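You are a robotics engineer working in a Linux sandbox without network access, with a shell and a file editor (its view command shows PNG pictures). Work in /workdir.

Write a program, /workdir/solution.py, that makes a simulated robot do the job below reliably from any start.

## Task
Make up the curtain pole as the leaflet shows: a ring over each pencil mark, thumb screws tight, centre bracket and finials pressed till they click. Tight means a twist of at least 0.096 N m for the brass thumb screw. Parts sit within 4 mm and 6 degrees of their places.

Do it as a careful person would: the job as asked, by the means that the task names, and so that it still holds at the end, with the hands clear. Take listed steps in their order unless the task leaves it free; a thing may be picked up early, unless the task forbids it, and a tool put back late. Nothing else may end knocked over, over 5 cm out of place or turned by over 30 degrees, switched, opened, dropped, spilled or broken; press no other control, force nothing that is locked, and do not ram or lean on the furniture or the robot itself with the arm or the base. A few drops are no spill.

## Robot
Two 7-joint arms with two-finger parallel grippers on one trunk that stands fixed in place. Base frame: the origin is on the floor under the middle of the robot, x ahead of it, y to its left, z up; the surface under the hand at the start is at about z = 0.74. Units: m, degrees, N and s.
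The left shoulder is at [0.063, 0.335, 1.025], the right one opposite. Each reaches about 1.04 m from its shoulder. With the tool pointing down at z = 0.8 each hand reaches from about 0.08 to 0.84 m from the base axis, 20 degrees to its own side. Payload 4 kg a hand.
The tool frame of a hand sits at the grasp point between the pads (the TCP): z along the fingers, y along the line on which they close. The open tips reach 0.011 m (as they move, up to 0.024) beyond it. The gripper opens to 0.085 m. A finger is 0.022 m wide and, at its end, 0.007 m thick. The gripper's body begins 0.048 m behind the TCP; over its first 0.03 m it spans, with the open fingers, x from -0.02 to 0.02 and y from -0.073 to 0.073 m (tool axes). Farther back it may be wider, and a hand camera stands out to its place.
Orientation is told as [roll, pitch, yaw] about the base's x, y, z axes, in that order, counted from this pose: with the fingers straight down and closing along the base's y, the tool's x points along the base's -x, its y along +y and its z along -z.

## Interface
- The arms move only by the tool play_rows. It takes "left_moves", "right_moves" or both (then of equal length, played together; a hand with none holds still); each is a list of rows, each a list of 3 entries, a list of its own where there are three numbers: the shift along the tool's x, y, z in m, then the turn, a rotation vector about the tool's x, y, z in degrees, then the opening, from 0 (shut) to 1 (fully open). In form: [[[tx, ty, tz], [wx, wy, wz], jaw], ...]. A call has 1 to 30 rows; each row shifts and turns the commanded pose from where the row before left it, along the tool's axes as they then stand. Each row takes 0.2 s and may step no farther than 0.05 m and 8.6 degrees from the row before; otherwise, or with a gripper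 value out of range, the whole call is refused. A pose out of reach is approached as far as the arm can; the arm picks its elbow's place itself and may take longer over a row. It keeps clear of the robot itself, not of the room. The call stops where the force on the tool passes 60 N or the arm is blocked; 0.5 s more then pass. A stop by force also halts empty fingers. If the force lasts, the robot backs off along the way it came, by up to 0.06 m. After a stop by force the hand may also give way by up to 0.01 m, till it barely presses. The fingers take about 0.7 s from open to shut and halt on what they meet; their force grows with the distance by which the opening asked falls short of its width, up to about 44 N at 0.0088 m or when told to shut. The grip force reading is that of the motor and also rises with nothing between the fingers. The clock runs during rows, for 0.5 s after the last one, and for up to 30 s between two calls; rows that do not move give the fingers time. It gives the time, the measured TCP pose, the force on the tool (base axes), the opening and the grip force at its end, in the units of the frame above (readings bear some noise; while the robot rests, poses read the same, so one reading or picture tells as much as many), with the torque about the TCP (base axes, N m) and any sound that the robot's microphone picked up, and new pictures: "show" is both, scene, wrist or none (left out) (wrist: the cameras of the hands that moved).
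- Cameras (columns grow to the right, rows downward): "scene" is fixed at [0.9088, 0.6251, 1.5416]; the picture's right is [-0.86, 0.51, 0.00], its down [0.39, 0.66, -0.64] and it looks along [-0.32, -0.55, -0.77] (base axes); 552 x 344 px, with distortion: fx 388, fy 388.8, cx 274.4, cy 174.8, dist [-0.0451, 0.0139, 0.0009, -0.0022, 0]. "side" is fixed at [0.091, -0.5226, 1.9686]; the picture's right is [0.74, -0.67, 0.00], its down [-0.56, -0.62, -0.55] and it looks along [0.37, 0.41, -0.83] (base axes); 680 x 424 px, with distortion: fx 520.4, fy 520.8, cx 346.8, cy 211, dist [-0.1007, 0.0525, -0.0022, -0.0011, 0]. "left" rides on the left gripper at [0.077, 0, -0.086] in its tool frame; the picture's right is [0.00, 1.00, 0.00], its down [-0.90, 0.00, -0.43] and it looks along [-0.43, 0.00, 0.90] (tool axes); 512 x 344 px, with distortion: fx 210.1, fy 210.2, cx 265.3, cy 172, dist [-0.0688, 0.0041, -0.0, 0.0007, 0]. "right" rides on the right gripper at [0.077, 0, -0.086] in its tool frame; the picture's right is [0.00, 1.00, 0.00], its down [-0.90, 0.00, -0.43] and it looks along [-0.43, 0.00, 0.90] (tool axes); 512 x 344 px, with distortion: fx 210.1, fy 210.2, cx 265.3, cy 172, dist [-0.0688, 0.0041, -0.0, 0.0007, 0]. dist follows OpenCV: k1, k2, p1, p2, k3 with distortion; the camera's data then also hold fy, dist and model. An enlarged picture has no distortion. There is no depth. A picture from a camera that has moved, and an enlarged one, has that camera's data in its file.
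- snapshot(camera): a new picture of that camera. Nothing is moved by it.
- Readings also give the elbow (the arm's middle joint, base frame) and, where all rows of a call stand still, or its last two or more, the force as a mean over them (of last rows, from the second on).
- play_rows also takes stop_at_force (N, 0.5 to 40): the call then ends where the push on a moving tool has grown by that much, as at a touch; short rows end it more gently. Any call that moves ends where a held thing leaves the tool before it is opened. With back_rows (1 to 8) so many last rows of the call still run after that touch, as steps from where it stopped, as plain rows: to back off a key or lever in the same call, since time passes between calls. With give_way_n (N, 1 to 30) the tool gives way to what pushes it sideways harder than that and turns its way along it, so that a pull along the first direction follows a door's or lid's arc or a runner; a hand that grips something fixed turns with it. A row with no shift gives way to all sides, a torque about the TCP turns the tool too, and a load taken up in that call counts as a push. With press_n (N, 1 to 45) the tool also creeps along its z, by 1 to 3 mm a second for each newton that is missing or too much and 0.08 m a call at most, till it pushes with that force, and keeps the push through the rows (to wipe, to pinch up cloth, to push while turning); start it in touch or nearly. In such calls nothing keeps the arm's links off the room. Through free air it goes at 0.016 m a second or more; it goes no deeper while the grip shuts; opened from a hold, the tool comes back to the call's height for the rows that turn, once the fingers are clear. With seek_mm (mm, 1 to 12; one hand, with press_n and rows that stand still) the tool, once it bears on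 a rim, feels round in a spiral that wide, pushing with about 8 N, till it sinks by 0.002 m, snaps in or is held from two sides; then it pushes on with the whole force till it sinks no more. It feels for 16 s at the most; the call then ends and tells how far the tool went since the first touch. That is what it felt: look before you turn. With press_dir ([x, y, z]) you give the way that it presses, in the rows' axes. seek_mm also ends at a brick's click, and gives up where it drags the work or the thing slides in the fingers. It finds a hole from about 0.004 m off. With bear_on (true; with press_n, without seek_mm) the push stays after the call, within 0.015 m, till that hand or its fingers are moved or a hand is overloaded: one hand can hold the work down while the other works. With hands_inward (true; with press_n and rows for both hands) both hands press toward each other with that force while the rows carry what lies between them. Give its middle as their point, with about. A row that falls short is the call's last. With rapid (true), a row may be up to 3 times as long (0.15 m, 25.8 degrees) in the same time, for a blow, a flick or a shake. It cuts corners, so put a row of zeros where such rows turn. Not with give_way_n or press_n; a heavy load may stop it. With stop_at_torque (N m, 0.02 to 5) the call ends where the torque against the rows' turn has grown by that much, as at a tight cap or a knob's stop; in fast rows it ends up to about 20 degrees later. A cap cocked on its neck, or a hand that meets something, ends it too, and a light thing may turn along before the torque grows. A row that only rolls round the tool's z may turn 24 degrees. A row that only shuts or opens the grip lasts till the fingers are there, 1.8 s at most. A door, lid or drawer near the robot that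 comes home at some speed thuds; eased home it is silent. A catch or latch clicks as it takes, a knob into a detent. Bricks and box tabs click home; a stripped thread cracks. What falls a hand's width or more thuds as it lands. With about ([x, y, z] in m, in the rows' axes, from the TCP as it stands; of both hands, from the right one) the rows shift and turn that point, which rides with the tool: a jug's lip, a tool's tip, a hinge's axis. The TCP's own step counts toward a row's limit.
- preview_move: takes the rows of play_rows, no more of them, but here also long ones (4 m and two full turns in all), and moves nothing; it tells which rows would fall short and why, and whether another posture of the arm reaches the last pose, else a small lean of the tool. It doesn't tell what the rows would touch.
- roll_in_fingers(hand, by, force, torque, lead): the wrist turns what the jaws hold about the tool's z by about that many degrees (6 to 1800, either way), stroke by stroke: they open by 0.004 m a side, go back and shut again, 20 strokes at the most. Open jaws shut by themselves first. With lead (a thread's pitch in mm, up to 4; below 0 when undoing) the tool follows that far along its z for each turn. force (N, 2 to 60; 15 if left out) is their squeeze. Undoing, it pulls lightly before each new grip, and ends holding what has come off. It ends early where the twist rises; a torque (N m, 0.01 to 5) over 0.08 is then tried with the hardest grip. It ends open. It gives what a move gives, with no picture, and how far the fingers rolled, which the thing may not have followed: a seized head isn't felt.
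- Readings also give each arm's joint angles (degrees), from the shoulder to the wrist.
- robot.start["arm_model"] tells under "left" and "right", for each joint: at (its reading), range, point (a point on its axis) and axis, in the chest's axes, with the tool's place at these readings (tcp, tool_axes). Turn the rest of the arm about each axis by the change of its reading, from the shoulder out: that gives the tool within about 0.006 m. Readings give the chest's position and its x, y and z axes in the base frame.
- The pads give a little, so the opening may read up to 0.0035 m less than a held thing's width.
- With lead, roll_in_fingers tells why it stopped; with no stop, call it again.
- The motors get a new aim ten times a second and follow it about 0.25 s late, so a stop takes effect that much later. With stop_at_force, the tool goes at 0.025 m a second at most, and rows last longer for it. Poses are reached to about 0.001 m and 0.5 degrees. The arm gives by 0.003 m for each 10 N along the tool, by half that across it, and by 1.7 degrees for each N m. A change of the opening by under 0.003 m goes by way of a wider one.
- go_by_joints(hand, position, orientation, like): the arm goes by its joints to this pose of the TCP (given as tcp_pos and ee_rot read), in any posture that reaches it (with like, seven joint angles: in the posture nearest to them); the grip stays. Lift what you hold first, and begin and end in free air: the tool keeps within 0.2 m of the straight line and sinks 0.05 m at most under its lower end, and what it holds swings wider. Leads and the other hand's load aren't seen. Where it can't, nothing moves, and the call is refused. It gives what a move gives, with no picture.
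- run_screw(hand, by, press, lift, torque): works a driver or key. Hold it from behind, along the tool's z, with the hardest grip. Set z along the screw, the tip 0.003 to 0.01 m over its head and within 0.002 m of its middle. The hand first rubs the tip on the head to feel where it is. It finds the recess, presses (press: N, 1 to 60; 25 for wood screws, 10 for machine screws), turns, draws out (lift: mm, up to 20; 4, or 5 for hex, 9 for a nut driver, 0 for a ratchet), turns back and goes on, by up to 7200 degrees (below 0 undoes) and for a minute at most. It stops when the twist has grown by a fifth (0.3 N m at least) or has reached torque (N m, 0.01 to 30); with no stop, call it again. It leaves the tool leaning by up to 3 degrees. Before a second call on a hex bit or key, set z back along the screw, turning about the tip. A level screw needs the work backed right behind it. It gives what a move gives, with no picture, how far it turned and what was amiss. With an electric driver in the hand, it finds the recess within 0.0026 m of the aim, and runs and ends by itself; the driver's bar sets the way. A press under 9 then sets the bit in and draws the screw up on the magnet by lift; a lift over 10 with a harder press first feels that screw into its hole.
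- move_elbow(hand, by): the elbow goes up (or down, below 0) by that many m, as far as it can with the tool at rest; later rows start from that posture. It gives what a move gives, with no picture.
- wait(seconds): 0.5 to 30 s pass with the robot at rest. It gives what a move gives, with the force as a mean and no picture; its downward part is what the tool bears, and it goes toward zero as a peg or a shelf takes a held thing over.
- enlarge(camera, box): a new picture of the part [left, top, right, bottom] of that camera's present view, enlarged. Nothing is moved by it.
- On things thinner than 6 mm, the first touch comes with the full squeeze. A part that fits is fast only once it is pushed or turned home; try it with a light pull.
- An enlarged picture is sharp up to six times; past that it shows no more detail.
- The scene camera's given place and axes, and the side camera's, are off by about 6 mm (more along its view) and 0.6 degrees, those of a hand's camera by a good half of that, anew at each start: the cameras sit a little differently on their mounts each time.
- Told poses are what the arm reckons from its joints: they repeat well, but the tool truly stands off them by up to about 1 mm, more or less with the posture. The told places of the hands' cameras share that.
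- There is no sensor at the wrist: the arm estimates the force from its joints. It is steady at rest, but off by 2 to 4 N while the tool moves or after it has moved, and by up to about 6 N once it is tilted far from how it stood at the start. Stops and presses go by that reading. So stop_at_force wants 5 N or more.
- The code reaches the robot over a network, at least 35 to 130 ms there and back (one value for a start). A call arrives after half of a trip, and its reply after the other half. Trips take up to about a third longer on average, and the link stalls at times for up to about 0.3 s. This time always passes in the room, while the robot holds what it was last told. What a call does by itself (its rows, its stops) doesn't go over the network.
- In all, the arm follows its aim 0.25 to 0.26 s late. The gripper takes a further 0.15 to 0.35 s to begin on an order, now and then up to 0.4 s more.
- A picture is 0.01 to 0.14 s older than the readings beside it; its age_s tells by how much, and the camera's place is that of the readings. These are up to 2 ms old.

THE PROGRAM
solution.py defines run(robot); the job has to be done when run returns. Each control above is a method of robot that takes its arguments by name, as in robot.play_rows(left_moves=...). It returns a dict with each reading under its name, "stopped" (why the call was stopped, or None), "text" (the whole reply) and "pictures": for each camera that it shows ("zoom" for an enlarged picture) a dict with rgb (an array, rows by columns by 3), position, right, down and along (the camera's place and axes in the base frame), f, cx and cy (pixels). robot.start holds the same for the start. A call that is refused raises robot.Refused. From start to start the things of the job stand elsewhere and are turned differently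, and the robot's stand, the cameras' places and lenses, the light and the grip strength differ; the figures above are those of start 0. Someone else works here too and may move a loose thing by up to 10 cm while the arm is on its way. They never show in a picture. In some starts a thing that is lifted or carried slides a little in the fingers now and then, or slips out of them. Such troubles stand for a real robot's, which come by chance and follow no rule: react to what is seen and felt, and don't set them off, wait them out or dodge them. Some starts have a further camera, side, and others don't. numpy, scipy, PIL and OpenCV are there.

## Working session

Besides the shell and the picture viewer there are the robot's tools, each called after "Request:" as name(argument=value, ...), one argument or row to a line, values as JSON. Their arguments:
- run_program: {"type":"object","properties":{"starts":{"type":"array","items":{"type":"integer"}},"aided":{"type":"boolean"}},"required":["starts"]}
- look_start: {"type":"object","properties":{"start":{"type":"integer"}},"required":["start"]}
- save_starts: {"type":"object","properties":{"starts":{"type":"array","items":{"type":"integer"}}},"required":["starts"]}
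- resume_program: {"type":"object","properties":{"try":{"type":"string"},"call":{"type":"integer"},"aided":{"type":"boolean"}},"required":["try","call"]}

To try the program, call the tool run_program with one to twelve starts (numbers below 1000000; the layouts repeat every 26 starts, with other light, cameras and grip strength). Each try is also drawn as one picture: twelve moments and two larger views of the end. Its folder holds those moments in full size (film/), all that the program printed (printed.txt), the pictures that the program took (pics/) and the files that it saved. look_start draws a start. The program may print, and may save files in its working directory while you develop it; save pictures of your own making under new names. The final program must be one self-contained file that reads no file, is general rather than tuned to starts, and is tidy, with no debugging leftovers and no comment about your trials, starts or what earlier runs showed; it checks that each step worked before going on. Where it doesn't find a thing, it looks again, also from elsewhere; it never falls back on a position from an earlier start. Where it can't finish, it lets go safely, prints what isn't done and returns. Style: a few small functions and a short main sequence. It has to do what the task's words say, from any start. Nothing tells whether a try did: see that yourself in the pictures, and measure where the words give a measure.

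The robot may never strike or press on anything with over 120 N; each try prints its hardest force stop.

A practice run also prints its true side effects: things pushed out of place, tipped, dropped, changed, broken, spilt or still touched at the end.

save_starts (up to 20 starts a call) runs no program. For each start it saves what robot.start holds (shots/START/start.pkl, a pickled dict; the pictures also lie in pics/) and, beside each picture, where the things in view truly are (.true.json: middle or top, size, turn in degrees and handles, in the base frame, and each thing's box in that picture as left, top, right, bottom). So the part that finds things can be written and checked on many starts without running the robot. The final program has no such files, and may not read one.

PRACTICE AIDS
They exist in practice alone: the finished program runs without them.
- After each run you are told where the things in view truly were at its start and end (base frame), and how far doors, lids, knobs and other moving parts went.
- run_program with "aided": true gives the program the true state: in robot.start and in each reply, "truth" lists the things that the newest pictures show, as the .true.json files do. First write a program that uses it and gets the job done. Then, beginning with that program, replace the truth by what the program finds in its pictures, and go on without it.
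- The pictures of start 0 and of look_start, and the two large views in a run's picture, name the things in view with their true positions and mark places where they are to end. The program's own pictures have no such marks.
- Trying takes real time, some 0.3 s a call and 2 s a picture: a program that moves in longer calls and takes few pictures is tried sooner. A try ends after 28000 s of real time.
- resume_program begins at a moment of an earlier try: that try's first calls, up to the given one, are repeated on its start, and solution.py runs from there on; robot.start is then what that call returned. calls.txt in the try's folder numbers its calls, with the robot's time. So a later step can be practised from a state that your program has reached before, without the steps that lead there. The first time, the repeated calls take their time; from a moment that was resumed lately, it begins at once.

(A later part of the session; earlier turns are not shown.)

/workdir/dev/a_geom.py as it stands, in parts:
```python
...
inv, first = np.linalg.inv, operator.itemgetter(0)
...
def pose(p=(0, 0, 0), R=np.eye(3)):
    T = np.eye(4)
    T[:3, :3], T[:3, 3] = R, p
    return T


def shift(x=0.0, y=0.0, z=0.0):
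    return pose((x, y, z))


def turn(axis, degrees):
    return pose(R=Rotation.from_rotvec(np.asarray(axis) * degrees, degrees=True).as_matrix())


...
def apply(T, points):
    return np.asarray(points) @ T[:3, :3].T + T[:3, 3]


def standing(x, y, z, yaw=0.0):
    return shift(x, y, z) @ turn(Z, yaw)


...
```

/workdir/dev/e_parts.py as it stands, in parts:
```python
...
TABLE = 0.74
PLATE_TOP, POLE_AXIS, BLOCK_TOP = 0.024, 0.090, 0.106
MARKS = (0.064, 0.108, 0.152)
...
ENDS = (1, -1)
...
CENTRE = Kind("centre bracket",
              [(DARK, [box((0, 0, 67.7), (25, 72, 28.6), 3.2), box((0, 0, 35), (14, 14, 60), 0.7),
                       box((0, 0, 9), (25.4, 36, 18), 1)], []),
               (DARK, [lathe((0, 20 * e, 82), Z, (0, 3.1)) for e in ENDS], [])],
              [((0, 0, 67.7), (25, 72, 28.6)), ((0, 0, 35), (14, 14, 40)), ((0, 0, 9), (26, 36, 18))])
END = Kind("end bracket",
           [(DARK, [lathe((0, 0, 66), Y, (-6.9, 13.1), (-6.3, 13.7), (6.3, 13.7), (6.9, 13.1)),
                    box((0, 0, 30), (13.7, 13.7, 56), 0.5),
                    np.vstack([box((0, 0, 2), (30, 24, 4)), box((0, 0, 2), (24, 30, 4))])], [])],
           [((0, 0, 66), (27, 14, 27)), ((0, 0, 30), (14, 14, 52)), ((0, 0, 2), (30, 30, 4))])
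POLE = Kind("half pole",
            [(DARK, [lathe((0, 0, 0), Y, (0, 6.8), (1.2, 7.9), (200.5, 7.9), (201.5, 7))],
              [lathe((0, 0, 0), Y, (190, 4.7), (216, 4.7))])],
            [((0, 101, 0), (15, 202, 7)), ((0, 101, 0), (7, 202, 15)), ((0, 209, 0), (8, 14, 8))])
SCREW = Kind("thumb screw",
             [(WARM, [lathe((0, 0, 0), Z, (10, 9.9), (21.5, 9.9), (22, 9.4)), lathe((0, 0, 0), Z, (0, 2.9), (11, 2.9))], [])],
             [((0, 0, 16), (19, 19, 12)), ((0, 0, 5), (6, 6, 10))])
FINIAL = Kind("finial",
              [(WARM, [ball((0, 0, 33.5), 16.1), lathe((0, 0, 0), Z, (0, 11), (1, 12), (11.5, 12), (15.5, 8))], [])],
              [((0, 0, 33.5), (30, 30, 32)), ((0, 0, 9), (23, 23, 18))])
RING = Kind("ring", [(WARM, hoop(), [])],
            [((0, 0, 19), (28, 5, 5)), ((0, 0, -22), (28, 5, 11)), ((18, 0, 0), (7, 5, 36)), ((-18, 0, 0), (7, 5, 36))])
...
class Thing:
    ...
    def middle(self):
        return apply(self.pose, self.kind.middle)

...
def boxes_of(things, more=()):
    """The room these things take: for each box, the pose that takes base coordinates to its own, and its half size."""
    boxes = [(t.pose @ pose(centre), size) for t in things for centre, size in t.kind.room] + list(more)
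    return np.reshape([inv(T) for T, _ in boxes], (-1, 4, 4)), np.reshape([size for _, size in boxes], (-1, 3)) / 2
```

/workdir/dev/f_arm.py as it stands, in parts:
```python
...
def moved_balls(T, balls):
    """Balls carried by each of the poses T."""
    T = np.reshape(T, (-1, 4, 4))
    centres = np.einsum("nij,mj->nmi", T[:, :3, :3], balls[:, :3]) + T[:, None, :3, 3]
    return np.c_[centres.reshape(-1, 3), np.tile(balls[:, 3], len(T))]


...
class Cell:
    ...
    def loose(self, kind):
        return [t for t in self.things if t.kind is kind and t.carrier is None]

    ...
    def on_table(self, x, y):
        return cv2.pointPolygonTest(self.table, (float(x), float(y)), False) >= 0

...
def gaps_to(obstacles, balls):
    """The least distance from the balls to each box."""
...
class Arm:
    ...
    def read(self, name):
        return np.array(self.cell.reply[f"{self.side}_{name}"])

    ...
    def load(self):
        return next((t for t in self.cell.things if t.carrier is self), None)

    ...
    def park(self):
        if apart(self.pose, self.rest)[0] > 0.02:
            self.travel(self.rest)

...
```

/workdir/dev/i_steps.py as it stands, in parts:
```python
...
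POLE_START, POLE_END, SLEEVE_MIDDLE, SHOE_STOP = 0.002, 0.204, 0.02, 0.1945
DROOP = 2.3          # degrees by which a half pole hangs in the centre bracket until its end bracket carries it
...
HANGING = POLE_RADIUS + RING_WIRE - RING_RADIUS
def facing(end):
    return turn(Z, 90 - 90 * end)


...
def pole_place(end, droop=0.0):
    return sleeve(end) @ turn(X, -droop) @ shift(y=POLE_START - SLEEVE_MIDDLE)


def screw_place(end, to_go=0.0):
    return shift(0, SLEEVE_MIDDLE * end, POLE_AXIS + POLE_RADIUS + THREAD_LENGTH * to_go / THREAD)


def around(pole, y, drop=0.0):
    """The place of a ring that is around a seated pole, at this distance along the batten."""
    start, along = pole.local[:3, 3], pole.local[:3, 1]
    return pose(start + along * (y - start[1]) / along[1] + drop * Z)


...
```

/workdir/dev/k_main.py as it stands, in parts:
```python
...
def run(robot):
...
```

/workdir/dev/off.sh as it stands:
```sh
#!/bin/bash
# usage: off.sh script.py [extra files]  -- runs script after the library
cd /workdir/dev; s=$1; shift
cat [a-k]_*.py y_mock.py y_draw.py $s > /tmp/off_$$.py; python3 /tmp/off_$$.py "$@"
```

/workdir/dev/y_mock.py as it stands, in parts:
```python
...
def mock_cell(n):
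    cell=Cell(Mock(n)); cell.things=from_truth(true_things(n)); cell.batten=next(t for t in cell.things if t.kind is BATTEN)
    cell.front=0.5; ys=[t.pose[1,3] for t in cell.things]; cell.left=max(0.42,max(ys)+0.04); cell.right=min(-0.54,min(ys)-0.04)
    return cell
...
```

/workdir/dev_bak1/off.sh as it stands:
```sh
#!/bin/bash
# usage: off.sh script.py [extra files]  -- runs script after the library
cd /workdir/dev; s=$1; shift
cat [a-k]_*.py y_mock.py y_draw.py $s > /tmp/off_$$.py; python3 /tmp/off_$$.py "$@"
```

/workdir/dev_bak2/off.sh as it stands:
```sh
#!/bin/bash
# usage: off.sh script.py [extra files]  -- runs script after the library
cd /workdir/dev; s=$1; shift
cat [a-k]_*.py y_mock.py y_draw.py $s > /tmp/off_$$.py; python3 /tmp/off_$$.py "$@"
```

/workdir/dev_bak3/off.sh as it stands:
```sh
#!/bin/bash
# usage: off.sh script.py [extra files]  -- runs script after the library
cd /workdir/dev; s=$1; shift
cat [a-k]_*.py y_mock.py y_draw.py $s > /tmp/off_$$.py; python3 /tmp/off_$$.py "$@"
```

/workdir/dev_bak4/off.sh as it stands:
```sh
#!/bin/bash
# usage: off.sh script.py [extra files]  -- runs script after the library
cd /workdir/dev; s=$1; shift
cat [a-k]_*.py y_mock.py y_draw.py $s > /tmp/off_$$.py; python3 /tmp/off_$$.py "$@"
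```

```bash
cd /workdir/dev; python3 - <<'E'
s=open('y_seq.txt').read()
head=s[:s.index('def one(n):')]
open('y_head.txt','w').write(head)
open('y_mc_body.txt','w').write('''
import os
BOUNDS=pickle.load(open('/workdir/dev/bounds.pkl','rb'))
STEPS=[(CENTRE,fit_centre_bracket,())]+[(POLE,fit_pole,(e,)) for e in ENDS]+[(SCREW,fit_screw,(e,)) for e in ENDS]+[(RING,hang_ring,(e,m)) for e in ENDS for m in MARKS]+[(END,fit_end_bracket,(e,)) for e in ENDS]+[(FINIAL,fit_finial,(e,)) for e in ENDS]
def place_of(k):
    kind,f,a=STEPS[k]
    if kind is CENTRE: return shift(z=PLATE_TOP)
    e=a[0]
    if kind is POLE: return pole_place(e,DROOP)
    if kind is SCREW: return screw_place(e)
    if kind is RING: return around(types.SimpleNamespace(local=pole_place(e,DROOP)),a[1]*e,HANGING)
    if kind is END: return shift(0,SHOE_STOP*e,PLATE_TOP)
    return facing(e)@shift(0,POLE_END,POLE_AXIS)@turn(X,-90)
def scenario(seed):
    r=np.random.default_rng(seed); n=int(r.choice(sorted(BOUNDS))); c=mock_cell(n); c.__dict__.update(BOUNDS[n])
    sc=[t for t in c.things if t.kind is SCREW]
    if abs(sc[0].pose[2,2]-sc[1].pose[2,2])<3 and np.linalg.norm(sc[0].middle-sc[1].middle)<0.08 and False: pass
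    want=os.environ.get('KIND'); ks=[k for k in range(15) if not want or want in STEPS[k][0].name]
    k=int(r.choice(ks))
    for j in range(k):
        L=c.loose(STEPS[j][0]); t=L[r.integers(len(L))]; t.carrier=c.batten; t.local=t.place=place_of(j); t.fast=True
    kind=STEPS[k][0]; L=c.loose(kind); t=L[r.integers(len(L))]
    for o in L:      # the others of its kind are taken to be used up, so that this one has to be brought
        if o is not t: o.kind=copy.copy(kind)
    others=boxes_of([o for o in c.things if o is not t]); a,b=t.middle[:2],apply(c.batten.pose@place_of(k),kind.middle)[:2]
    for _ in range(500):
        s=0 if r.random()<0.55 else r.random(); xy=a+s*(b-a)+r.normal(size=2)*(0.03 if kind in (POLE,CENTRE,END) else 0.05)
        rests=kind.rests[1:] if len(kind.rests)>1 else kind.rests
        rest=kind.rests[0] if r.random()<0.08 else rests[0] if r.random()<0.6 else rests[r.integers(len(rests))]
        T=standing(*xy,TABLE,r.uniform(0,360))@rest@pose(-kind.middle)
        if kind is RING: T=T@turn(Y,r.uniform(0,360))
        if gaps_to(others,moved_balls(T,kind.balls)).min()>0 and c.on_table(*xy): t.pose=T; return c,n,k,t
    return None
def trial(seed):
    del OUT[:]; t0=time.time(); s=scenario(seed)
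    if s is None: return seed,None,'',0
    c,n,k,t=s; T=t.pose; others=[o for o in c.things if o is not t]; g=gaps_to(boxes_of(others),moved_balls(T,t.kind.balls)); names=[o.kind.name for o in others for _ in o.kind.room]
    info=f'L{n} k{k} {t.kind.name} at {np.round(t.middle,3)} z{np.round(T[:3,2],1)} y{np.round(T[:3,1],1)} near {names[g.argmin()]} {g.min()*1000:.0f}mm left {c.left-t.middle[1]:.2f} right {t.middle[1]-c.right:.2f} bx {apply(inv(c.batten.pose),t.middle)[:2].round(2)}'
    try:
        for a in c.arms.values(): a.park()
        STEPS[k][1](c,*STEPS[k][2]); ok=True
    except Trouble as e: ok=False; OUT.append(f'FAIL {e}')
    return seed,ok,info+' | '+' '.join(OUT),time.time()-t0
if __name__=='__main__':
    import multiprocessing as mp
    seeds=range(int(sys.argv[1]),int(sys.argv[2])) if len(sys.argv)==3 else [int(a) for a in sys.argv[1].split(',')]
    tally=collections.Counter(); TT=[]
    with mp.Pool() as p:
        for seed,ok,info,dt in p.imap_unordered(trial,seeds):
            if ok is None: continue
            tally[info.split(' at ')[0].split(' ',2)[2],ok]+=1; TT.append(dt)
            if not ok or os.environ.get('V'): print(seed,f'{dt:.0f}s',info,flush=True)
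    print(sorted(tally.items())); print('time',np.percentile(TT,[50,90,100]))
''')
E
cat y_head.txt y_mc_body.txt > y_mc.txt; time OMP_NUM_THREADS=1 timeout 560 ./off.sh y_mc.txt 0 200 2>&1 | cut -c1-260
```

```text
3 40s L20 k1 half pole at [ 0.561 -0.211  0.748] z[0. 0. 1.] y[ 0.5 -0.8  0. ] near pole cradle 2mm left 0.66 right 0.53 bx [-0.2  -0.24] | FAIL no half pole that can be brought to its place
8 67s L19 k4 thumb screw at [0.731 0.197 0.75 ] z[-0.7  0.7  0. ] y[-0.7 -0.7  0. ] near batten 34mm left 0.35 right 0.84 bx [-0.07  0.28] | FAIL no thumb screw that can be brought to its place
11 26s L4 k1 half pole at [ 0.666 -0.016  0.748] z[0. 0. 1.] y[-0.6 -0.8  0. ] near pole cradle 9mm left 0.66 right 0.53 bx [-0.13 -0.06] | FAIL no half pole that can be brought to its place
13 9s L23 k12 end bracket at [ 0.804 -0.29   0.754] z[ 0.4 -0.9 -0. ] y[0.9 0.4 0. ] near batten 1mm left 0.84 right 0.36 bx [-0.05 -0.25] | FAIL no end bracket that can be brought to its place
9 109s L11 k13 finial at [ 0.738 -0.4    0.755] z[ 0.8 -0.5  0.1] y[0.5 0.9 0. ] near finial 1000mm left 0.94 right 0.25 bx [-0.11 -0.36] | FAIL no finial that can be brought to its place
16 23s L13 k8 ring at [0.781 0.016 0.742] z[-0.9  0.4 -0. ] y[-0. -0.  1.] near finial 10mm left 0.48 right 0.71 bx [-0.11  0.11] | FAIL no ring that can be brought to its place
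25 28s L12 k2 half pole at [ 0.689 -0.138  0.748] z[0. 0. 1.] y[ 0.2 -1.   0. ] near pole cradle 15mm left 0.63 right 0.56 bx [-0.1   0.03] | FAIL no half pole that can be brought to its place
26 34s L22 k7 ring at [0.664 0.152 0.742] z[ 1.  -0.1  0. ] y[-0. -0.  1.] near pole cradle 7mm left 0.39 right 0.80 bx [-0.18  0.22] | FAIL no ring that can be brought to its place
28 18s L18 k12 end bracket at [ 0.625 -0.304  0.754] z[ 0.4 -0.9 -0. ] y[0.9 0.4 0. ] near finial 25mm left 0.85 right 0.34 bx [-0.14 -0.22] | FAIL no end bracket that can be brought to its place
32 42s L22 k2 half pole at [ 0.743 -0.036  0.748] z[0. 0. 1.] y[-0.5 -0.8  0. ] near pole cradle 2mm left 0.58 right 0.61 bx [-0.11  0.03] | FAIL no half pole that can be brought to its place
31 66s L13 k13 finial at [ 0.678 -0.393  0.755] z[ 1.  -0.1  0.1] y[0.1 1.  0. ] near finial 1000mm left 0.89 right 0.31 bx [-0.21 -0.3 ] | FAIL no finial that can be brought to its place
33 31s L22 k6 ring at [0.634 0.159 0.742] z[ 0.9  0.5 -0. ] y[ 0. -0.  1.] near ring rack 2mm left 0.39 right 0.81 bx [-0.21  0.23] | FAIL no ring that can be brought to its place
36 31s L10 k2 half pole at [ 0.695 -0.176  0.748] z[0. 0. 1.] y[0.8 0.6 0. ] near pole cradle 0mm left 0.67 right 0.52 bx [-0.17 -0.05] | FAIL no half pole that can be brought to its place
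39 3s L24 k7 ring at [0.72  0.211 0.742] z[ 0.3 -0.9  0. ] y[-0.  0.  1.] near batten 43mm left 0.34 right 0.86 bx [-0.1   0.24] | FAIL no ring that can be brought to its place
48 2s L4 k5 ring at [0.674 0.213 0.742] z[0.9 0.4 0. ] y[-0.  0.  1.] near ring rack 20mm left 0.43 right 0.76 bx [-0.11  0.17] | FAIL no ring that can be brought to its place
49 2s L0 k5 ring at [0.723 0.223 0.742] z[ 0. -1.  0.] y[-0.  0.  1.] near batten 3mm left 0.42 right 0.77 bx [-0.06  0.14] | FAIL no ring that can be brought to its place
50 19s L20 k11 end bracket at [ 0.745 -0.358  0.751] z[ 0.9  0.5 -0.1] y[0.1 0.1 1. ] near finial 46mm left 0.80 right 0.39 bx [ 0.   -0.35] | FAIL no end bracket that can be brought to its place
44 57s L18 k1 half pole at [0.629 0.051 0.748] z[0. 0. 1.] y[-0.9  0.4  0. ] near half pole 7mm left 0.49 right 0.70 bx [-0.22  0.13] | FAIL no half pole that can be brought to its place
53 16s L19 k0 centre bracket at [ 0.672 -0.282  0.753] z[ 1. -0.  0.] y[0. 1. 0.] near end bracket 6mm left 0.83 right 0.37 bx [-0.11 -0.2 ] | FAIL no centre bracket that can be brought to its place
51 57s L10 k14 finial at [ 0.822 -0.37   0.755] z[0.6 0.8 0.1] y[-0.8  0.6  0. ] near batten 9mm left 0.87 right 0.33 bx [-0.07 -0.25] | FAIL no finial that can be brought to its place
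61 3s L11 k5 ring at [0.588 0.069 0.742] z[ 0.8  0.6 -0. ] y[ 0. -0.  1.] near pole cradle 28mm left 0.47 right 0.72 bx [-0.15  0.13] | FAIL no ring that can be brought to its place
67 6s L20 k6 ring at [0.647 0.126 0.742] z[ 0. -1.  0.] y[-0.  0.  1.] near ring rack 10mm left 0.32 right 0.87 bx [-0.18  0.11] | FAIL no ring that can be brought to its place
70 2s L15 k5 ring at [0.692 0.086 0.742] z[ 0.1 -1.   0. ] y[0. 0. 1.] near ring rack 72mm left 0.46 right 0.73 bx [-0.16  0.14] | FAIL no ring that can be brought to its place
72 11s L24 k12 end bracket at [ 0.733 -0.442  0.751] z[ 0.8  0.6 -0.1] y[0.1 0.1 1. ] near finial 11mm left 0.99 right 0.21 bx [-0.19 -0.41] | FAIL no end bracket that can be brought to its place
76 11s L13 k12 end bracket at [ 0.766 -0.338  0.754] z[ 0.4  0.9 -0. ] y[-0.9  0.4  0. ] near batten 62mm left 0.83 right 0.36 bx [-0.12 -0.24] | FAIL no end bracket that can be brought to its place
77 15s L1 k11 end bracket at [ 0.654 -0.331  0.751] z[-0.6  0.8 -0.1] y[-0.1  0.1  1. ] near end bracket 31mm left 0.83 right 0.36 bx [-0.12 -0.16] | FAIL no end bracket that can be brought to its place
78 3s L19 k6 ring at [0.654 0.174 0.742] z[-0.1  1.   0. ] y[ 0. -0.  1.] near ring rack 2mm left 0.37 right 0.82 bx [-0.15  0.26] | FAIL no ring that can be brought to its place
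real	9m20.011s
user	0m0.010s
sys	0m0.000s
```

```bash
cd /workdir/dev; python3 - <<'E'
s=open('y_mc_body.txt').read()
s=s.replace("ks=[k for k in range(15) if not want or want in STEPS[k][0].name]\n    k=int(r.choice(ks))","ks=[k for k in range(15) if not want or want in STEPS[k][0].name]\n    k0=int(r.choice(ks)); k=max(j for j in range(15) if STEPS[j][0] is STEPS[k0][0])")
s=s.replace("""    for o in L:      # the others of its kind are taken to be used up, so that this one has to be brought
        if o is not t: o.kind=copy.copy(kind)
""","").replace("apply(c.batten.pose@place_of(k),kind.middle)","apply(c.batten.pose@place_of(k0),kind.middle)")
open('y_mc_body.txt','w').write(s)
open('/tmp/prof.txt','w').write(open('y_head.txt').read()+s[:s.index("if __name__")]+'''
import cProfile,pstats
cProfile.run('print(trial(3)); print(trial(13))','/tmp/prof'); pstats.Stats('/tmp/prof').sort_stats('cumtime').print_stats(28)
''')
E
OMP_NUM_THREADS=1 timeout 560 ./off.sh /tmp/prof.txt 2>&1 | cut -c1-200 | sed 's#/tmp/off_[0-9]*.py##; s#/usr/[^ ]*/##'
```

```text
(3, True, 'L20 k2 half pole at [ 0.675 -0.06   0.748] z[0. 0. 1.] y[0.2 1.  0. ] near pole cradle 2mm left 0.51 right 0.69 bx [-0.12 -0.07] | haR4:4 <24 20>', 1.1761138439178467)
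(13, False, 'L23 k12 end bracket at [ 0.804 -0.29   0.754] z[ 0.4 -0.9 -0. ] y[0.9 0.4 0. ] near batten 1mm left 0.84 right 0.36 bx [-0.05 -0.25] | FAIL no end bracket that can be brought to its place
Thu Dec 24 09:38:29 2026    /tmp/prof

         11230745 function calls (11095744 primitive calls) in 12.651 seconds

   Ordered by: cumulative time
   List reduced from 465 to 28 due to restriction <28>

   ncalls  tottime  percall  cumtime  percall filename:lineno(function)
        1    0.000    0.000   12.651   12.651 {built-in method builtins.exec}
        1    0.000    0.000   12.651   12.651 <string>:1(<module>)
        2    0.000    0.000   12.651    6.325 :2274(trial)
        2    0.000    0.000   12.305    6.153 :1562(fetch)
        2    0.000    0.000   12.059    6.030 :2233(plan)
        2    0.000    0.000   12.059    6.030 :1414(plan)
    83/70    0.000    0.000   11.582    0.165 {built-in method builtins.next}
        1    0.000    0.000   11.451   11.451 :2037(fit_end_bracket)
        1    0.000    0.000   11.362   11.362 :1421(<genexpr>)
        2    0.000    0.000   11.362    5.681 :1420(<genexpr>)
      3/1    0.002    0.001   11.311   11.311 :1399(way_by_relay)
     4945    0.036    0.000    8.807    0.002 :1343(easiest)
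     1731    0.039    0.000    7.216    0.004 :710(cost)
      276    0.033    0.000    6.684    0.024 :1364(way_from)
       96    0.017    0.000    5.318    0.055 :1354(ways_to_bring)
28246/19591    0.016    0.000    5.090    0.000 {built-in method builtins.sorted}
      192    0.001    0.000    5.078    0.026 :1403(<genexpr>)
     3158    0.033    0.000    3.175    0.001 :629(obstacles)
     4354    0.967    0.000    3.173    0.001 :634(gaps_to)
     9373    0.961    0.000    3.133    0.000 :114(postures)
     3163    0.543    0.000    2.896    0.001 :550(boxes_of)
     3375    0.024    0.000    2.210    0.001 :702(roomy)
   147019    2.184    0.000    2.184    0.000 {method 'reduce' of 'numpy.ufunc' objects}
     1751    0.041    0.000    1.685    0.001 :696(strains)
     3289    0.023    0.000    1.675    0.001 :647(along_path)
     4065    0.012    0.000    1.526    0.000 :142(strain_at)
    15461    0.010    0.000    1.393    0.000 {method 'max' of 'numpy.ndarray' objects}
```

```bash
cd /workdir/dev; time OMP_NUM_THREADS=1 ./off.sh y_seq.txt > /tmp/seq_before.txt 2>&1; cut -c1-330 /tmp/seq_before.txt | sed -E 's/<[-0-9 ]+> ?//g'
```

```text
0 16s [down end l9] ceR1:1 haL1:1 haR2:1 thR0:0 thR0:0 riL4:3 riL4:3 riL4:3 riL3:8 riL3:8 riL3:9 enL1:9 enR7:11 fiL2:1 fiR0:0 
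1 9s ceR0:0 haL1:1 haR1:1 thR0:0 thR0:0 riR3:3 riR3:3 riL4:3 riR4:3 riR4:2 riR3:3 enL7:8 enR2:10 fiL0:0 fiR1:1 
2 8s ceR0:0 haL1:1 haR1:1 thR0:0 thR0:0 riL3:3 riL4:3 riL4:3 riR3:3 riR3:4 riR0:6 enL1:3 enR0:6 fiL1:0 fiR2:1 
3 9s ceR0:0 haL1:1 haR1:1 thR0:0 thR0:0 riR2:5 riR2:5 riR2:5 riR4:2 riR4:2 riR3:3 enL0:6 enR0:5 fiL1:1 fiR2:1 
4 11s ceR0:1 haL1:1 haR1:1 thL0:0 thL2:1 riL4:3 riL4:2 riL4:3 riR1:9 riL4:25>[0.6  0.25] [down rin l4] riR3:3 riL4:25>[0.6  0.25] [down rin l4] riR3:3 enL0:5 enR2:10 fiL1:0 fiR1:0 
5 26s ceR0:0 haL1:1 haR1:1 thL0:0 thL3:21>[0.62 0.08](15s) [down thu l3] thR0:0 riL4:3 riL4:2 riL4:3 riR3:3 riR3:3 riR0:6 enL1:3 enR2:10 fiL1:1 fiR2:1 
6 11s ceR0:0 haL1:1 haR1:1 thR0:0 thL0:0 riL4:2 riL4:2 riL4:2 riR4:2 riR4:2 riR4:3 enR3:25>[ 0.6  -0.34] [down end r3] enL1:3 enR2:9 fiL3:2 fiR0:0 
7 9s ceR0:2 haL1:1 haR1:1 thL0:0 thR0:0 riL4:3 riL4:3 riL4:3 riR3:3 riR3:4 riR0:5 enL0:6 enL3:26>[0.66 0.1 ] [down end l3] enR0:4 fiL2:1 fiR0:0 
8 26s ceR0:0 haL1:1 haR1:1 thL0:1 thL5:33>[0.71 0.13](16s) [down thu l5] thR4:7 riL4:2 riL4:3 riL4:3 riR3:3 riR3:3 riR2:5 enL0:5 enR0:6 fiL2:1 fiR1:1 
9 7s noroute:worker/one/park ceR0:0 haL1:1 haR1:1 thR0:0 thL0:0 riL3:3 riL3:3 riL4:3 riR3:3 riR2:5 riR0:5 enL0:5 enR1:5 fiL2:1 fiR0:0 
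10 11s ceR0:0 haL1:1 haR2:1 thR0:0 thR0:1 riR2:5 riL3:3 riL3:3 riR3:3 riR3:3 riR3:3 enR8:26>[0.72 0.06] [down end r8] enL0:3 enR1:6 fiL1:0 fiR2:1 
11 9s ceR0:1 haL1:1 haR1:1 thR0:0 thR0:0 riL4:2 riL4:3 riL4:2 riR4:3 riR3:3 riR3:3 enL1:9 enR0:6 fiL0:0 fiR2:1 
12 11s ceR0:0 haL1:1 haR1:1 thR0:0 thR0:0 riR4:2 riR4:3 riR4:2 riR3:3 riR3:3 riR0:6 enR3:24>[ 0.56 -0.24] [down end r3] enL1:3 enR3:25>[ 0.64 -0.32] [down end r3] enR1:4 fiL0:0 fiR2:1 
13 8s ceR0:7 haL0:1 haR2:1 thR0:0 thR1:4 riR1:5 riR1:5 riL3:3 riR3:3 riR0:7 riL4:24>[0.66 0.18] [down rin l4] riR3:3 enR4:25>[ 0.78 -0.02] [down end r4] enL0:3 enR0:5 fiL2:1 fiR2:1 
14 10s ceR0:0 haL1:1 haR1:1 thR0:0 thR0:0 riL3:3 riL4:3 riL4:2 riR4:2 riR4:3 riR4:2 enL0:6 enR2:11 fiL1:0 fiR1:1 
15 9s ceR0:0 haL1:1 haR1:1 thL0:0 thL0:1 riL3:3 riL3:3 riL3:4 riR3:3 riR3:5 riR0:5 enR0:27>[0.74 0.1 ] [down end r0] enL0:4 enR0:7 fiL2:1 fiR0:0 
16 7s ceR0:0 haL1:1 haR1:1 thR0:0 thR0:0 riL3:3 riL3:3 riL4:3 riR4:2 riR4:3 riR3:3 enL0:5 enR0:5 fiL0:0 fiR1:1 
17 9s ceR0:0 haL1:1 haR1:1 thL0:0 thL2:1 riL4:2 riL4:3 riL4:3 riR3:3 riR0:6 riR0:7 enL1:4 enR0:5 fiL1:0 fiR2:1 
18 10s ceR0:1 haL1:1 haR1:1 thR0:0 thR0:0 riL3:3 riL3:3 riL3:3 riR3:3 riR3:4 riR0:6 enL0:7 enL2:25>[0.72 0.1 ] [down end l2] enR1:4 fiL2:1 fiR0:0 
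19 8s ceR0:0 haL1:1 haR1:1 thL0:0 thL0:0 riL4:3 riL4:3 riL4:3 riR2:6 riR0:9 riL4:24>[0.6 0.2] [down rin l4] riR4:2 enL1:4 enR6:10 fiL1:0 fiR1:1 
20 11s ceR4:7 haL1:1 haR1:1 thL0:0 thR0:0 riL4:3 riL4:2 riL4:3 riR4:2 riR4:3 riR4:2 enR3:27>[ 0.68 -0.1 ] [down end r3] enL0:6 enR1:4 fiL2:1 fiR0:0 
21 8s ceR0:0 haL1:1 haR1:1 thR0:0 thL0:0 riL4:2 riL4:2 riL4:3 riR3:5 riR0:6 riR1:7 enL1:4 enR0:8 fiL2:1 fiR1:1 
22 8s ceR0:0 haL1:1 haR3:2 thR0:0 thR0:1 riL3:3 riL3:4 riL3:4 riR3:3 riR2:5 riR0:7 enL2:8 enR4:26>[ 0.72 -0.08] [down end r4] enR0:5 fiL1:1 fiR3:1 
23 8s ceR0:0 haL1:1 haR0:1 thR0:0 thL0:0 riL3:3 riL3:4 riL4:3 riR0:6 riL4:25>[0.61 0.19] [down rin l4] riR4:3 riL4:24>[0.61 0.19] [down rin l4] riR4:3 enL2:10 enR0:7 fiL2:1 fiR2:1 
24 10s ceR1:2 haL1:1 haR1:1 thL0:0 thL0:0 riL3:3 riL3:4 riL4:2 riR0:6 riR1:13 riL4:25>[0.61 0.19] [down rin l4] riR3:3 enL0:5 enR0:5 fiL2:1 fiR2:1 
25 9s ceL0:0 haL1:1 haR2:1 thR0:0 thL0:0 riL4:3 riL4:3 riL4:3 riR3:3 riR2:5 riR0:7 enL1:5 enR0:7 fiL2:1 fiR0:1 
real	2m20.366s
user	4m33.427s
sys	0m1.637s
```

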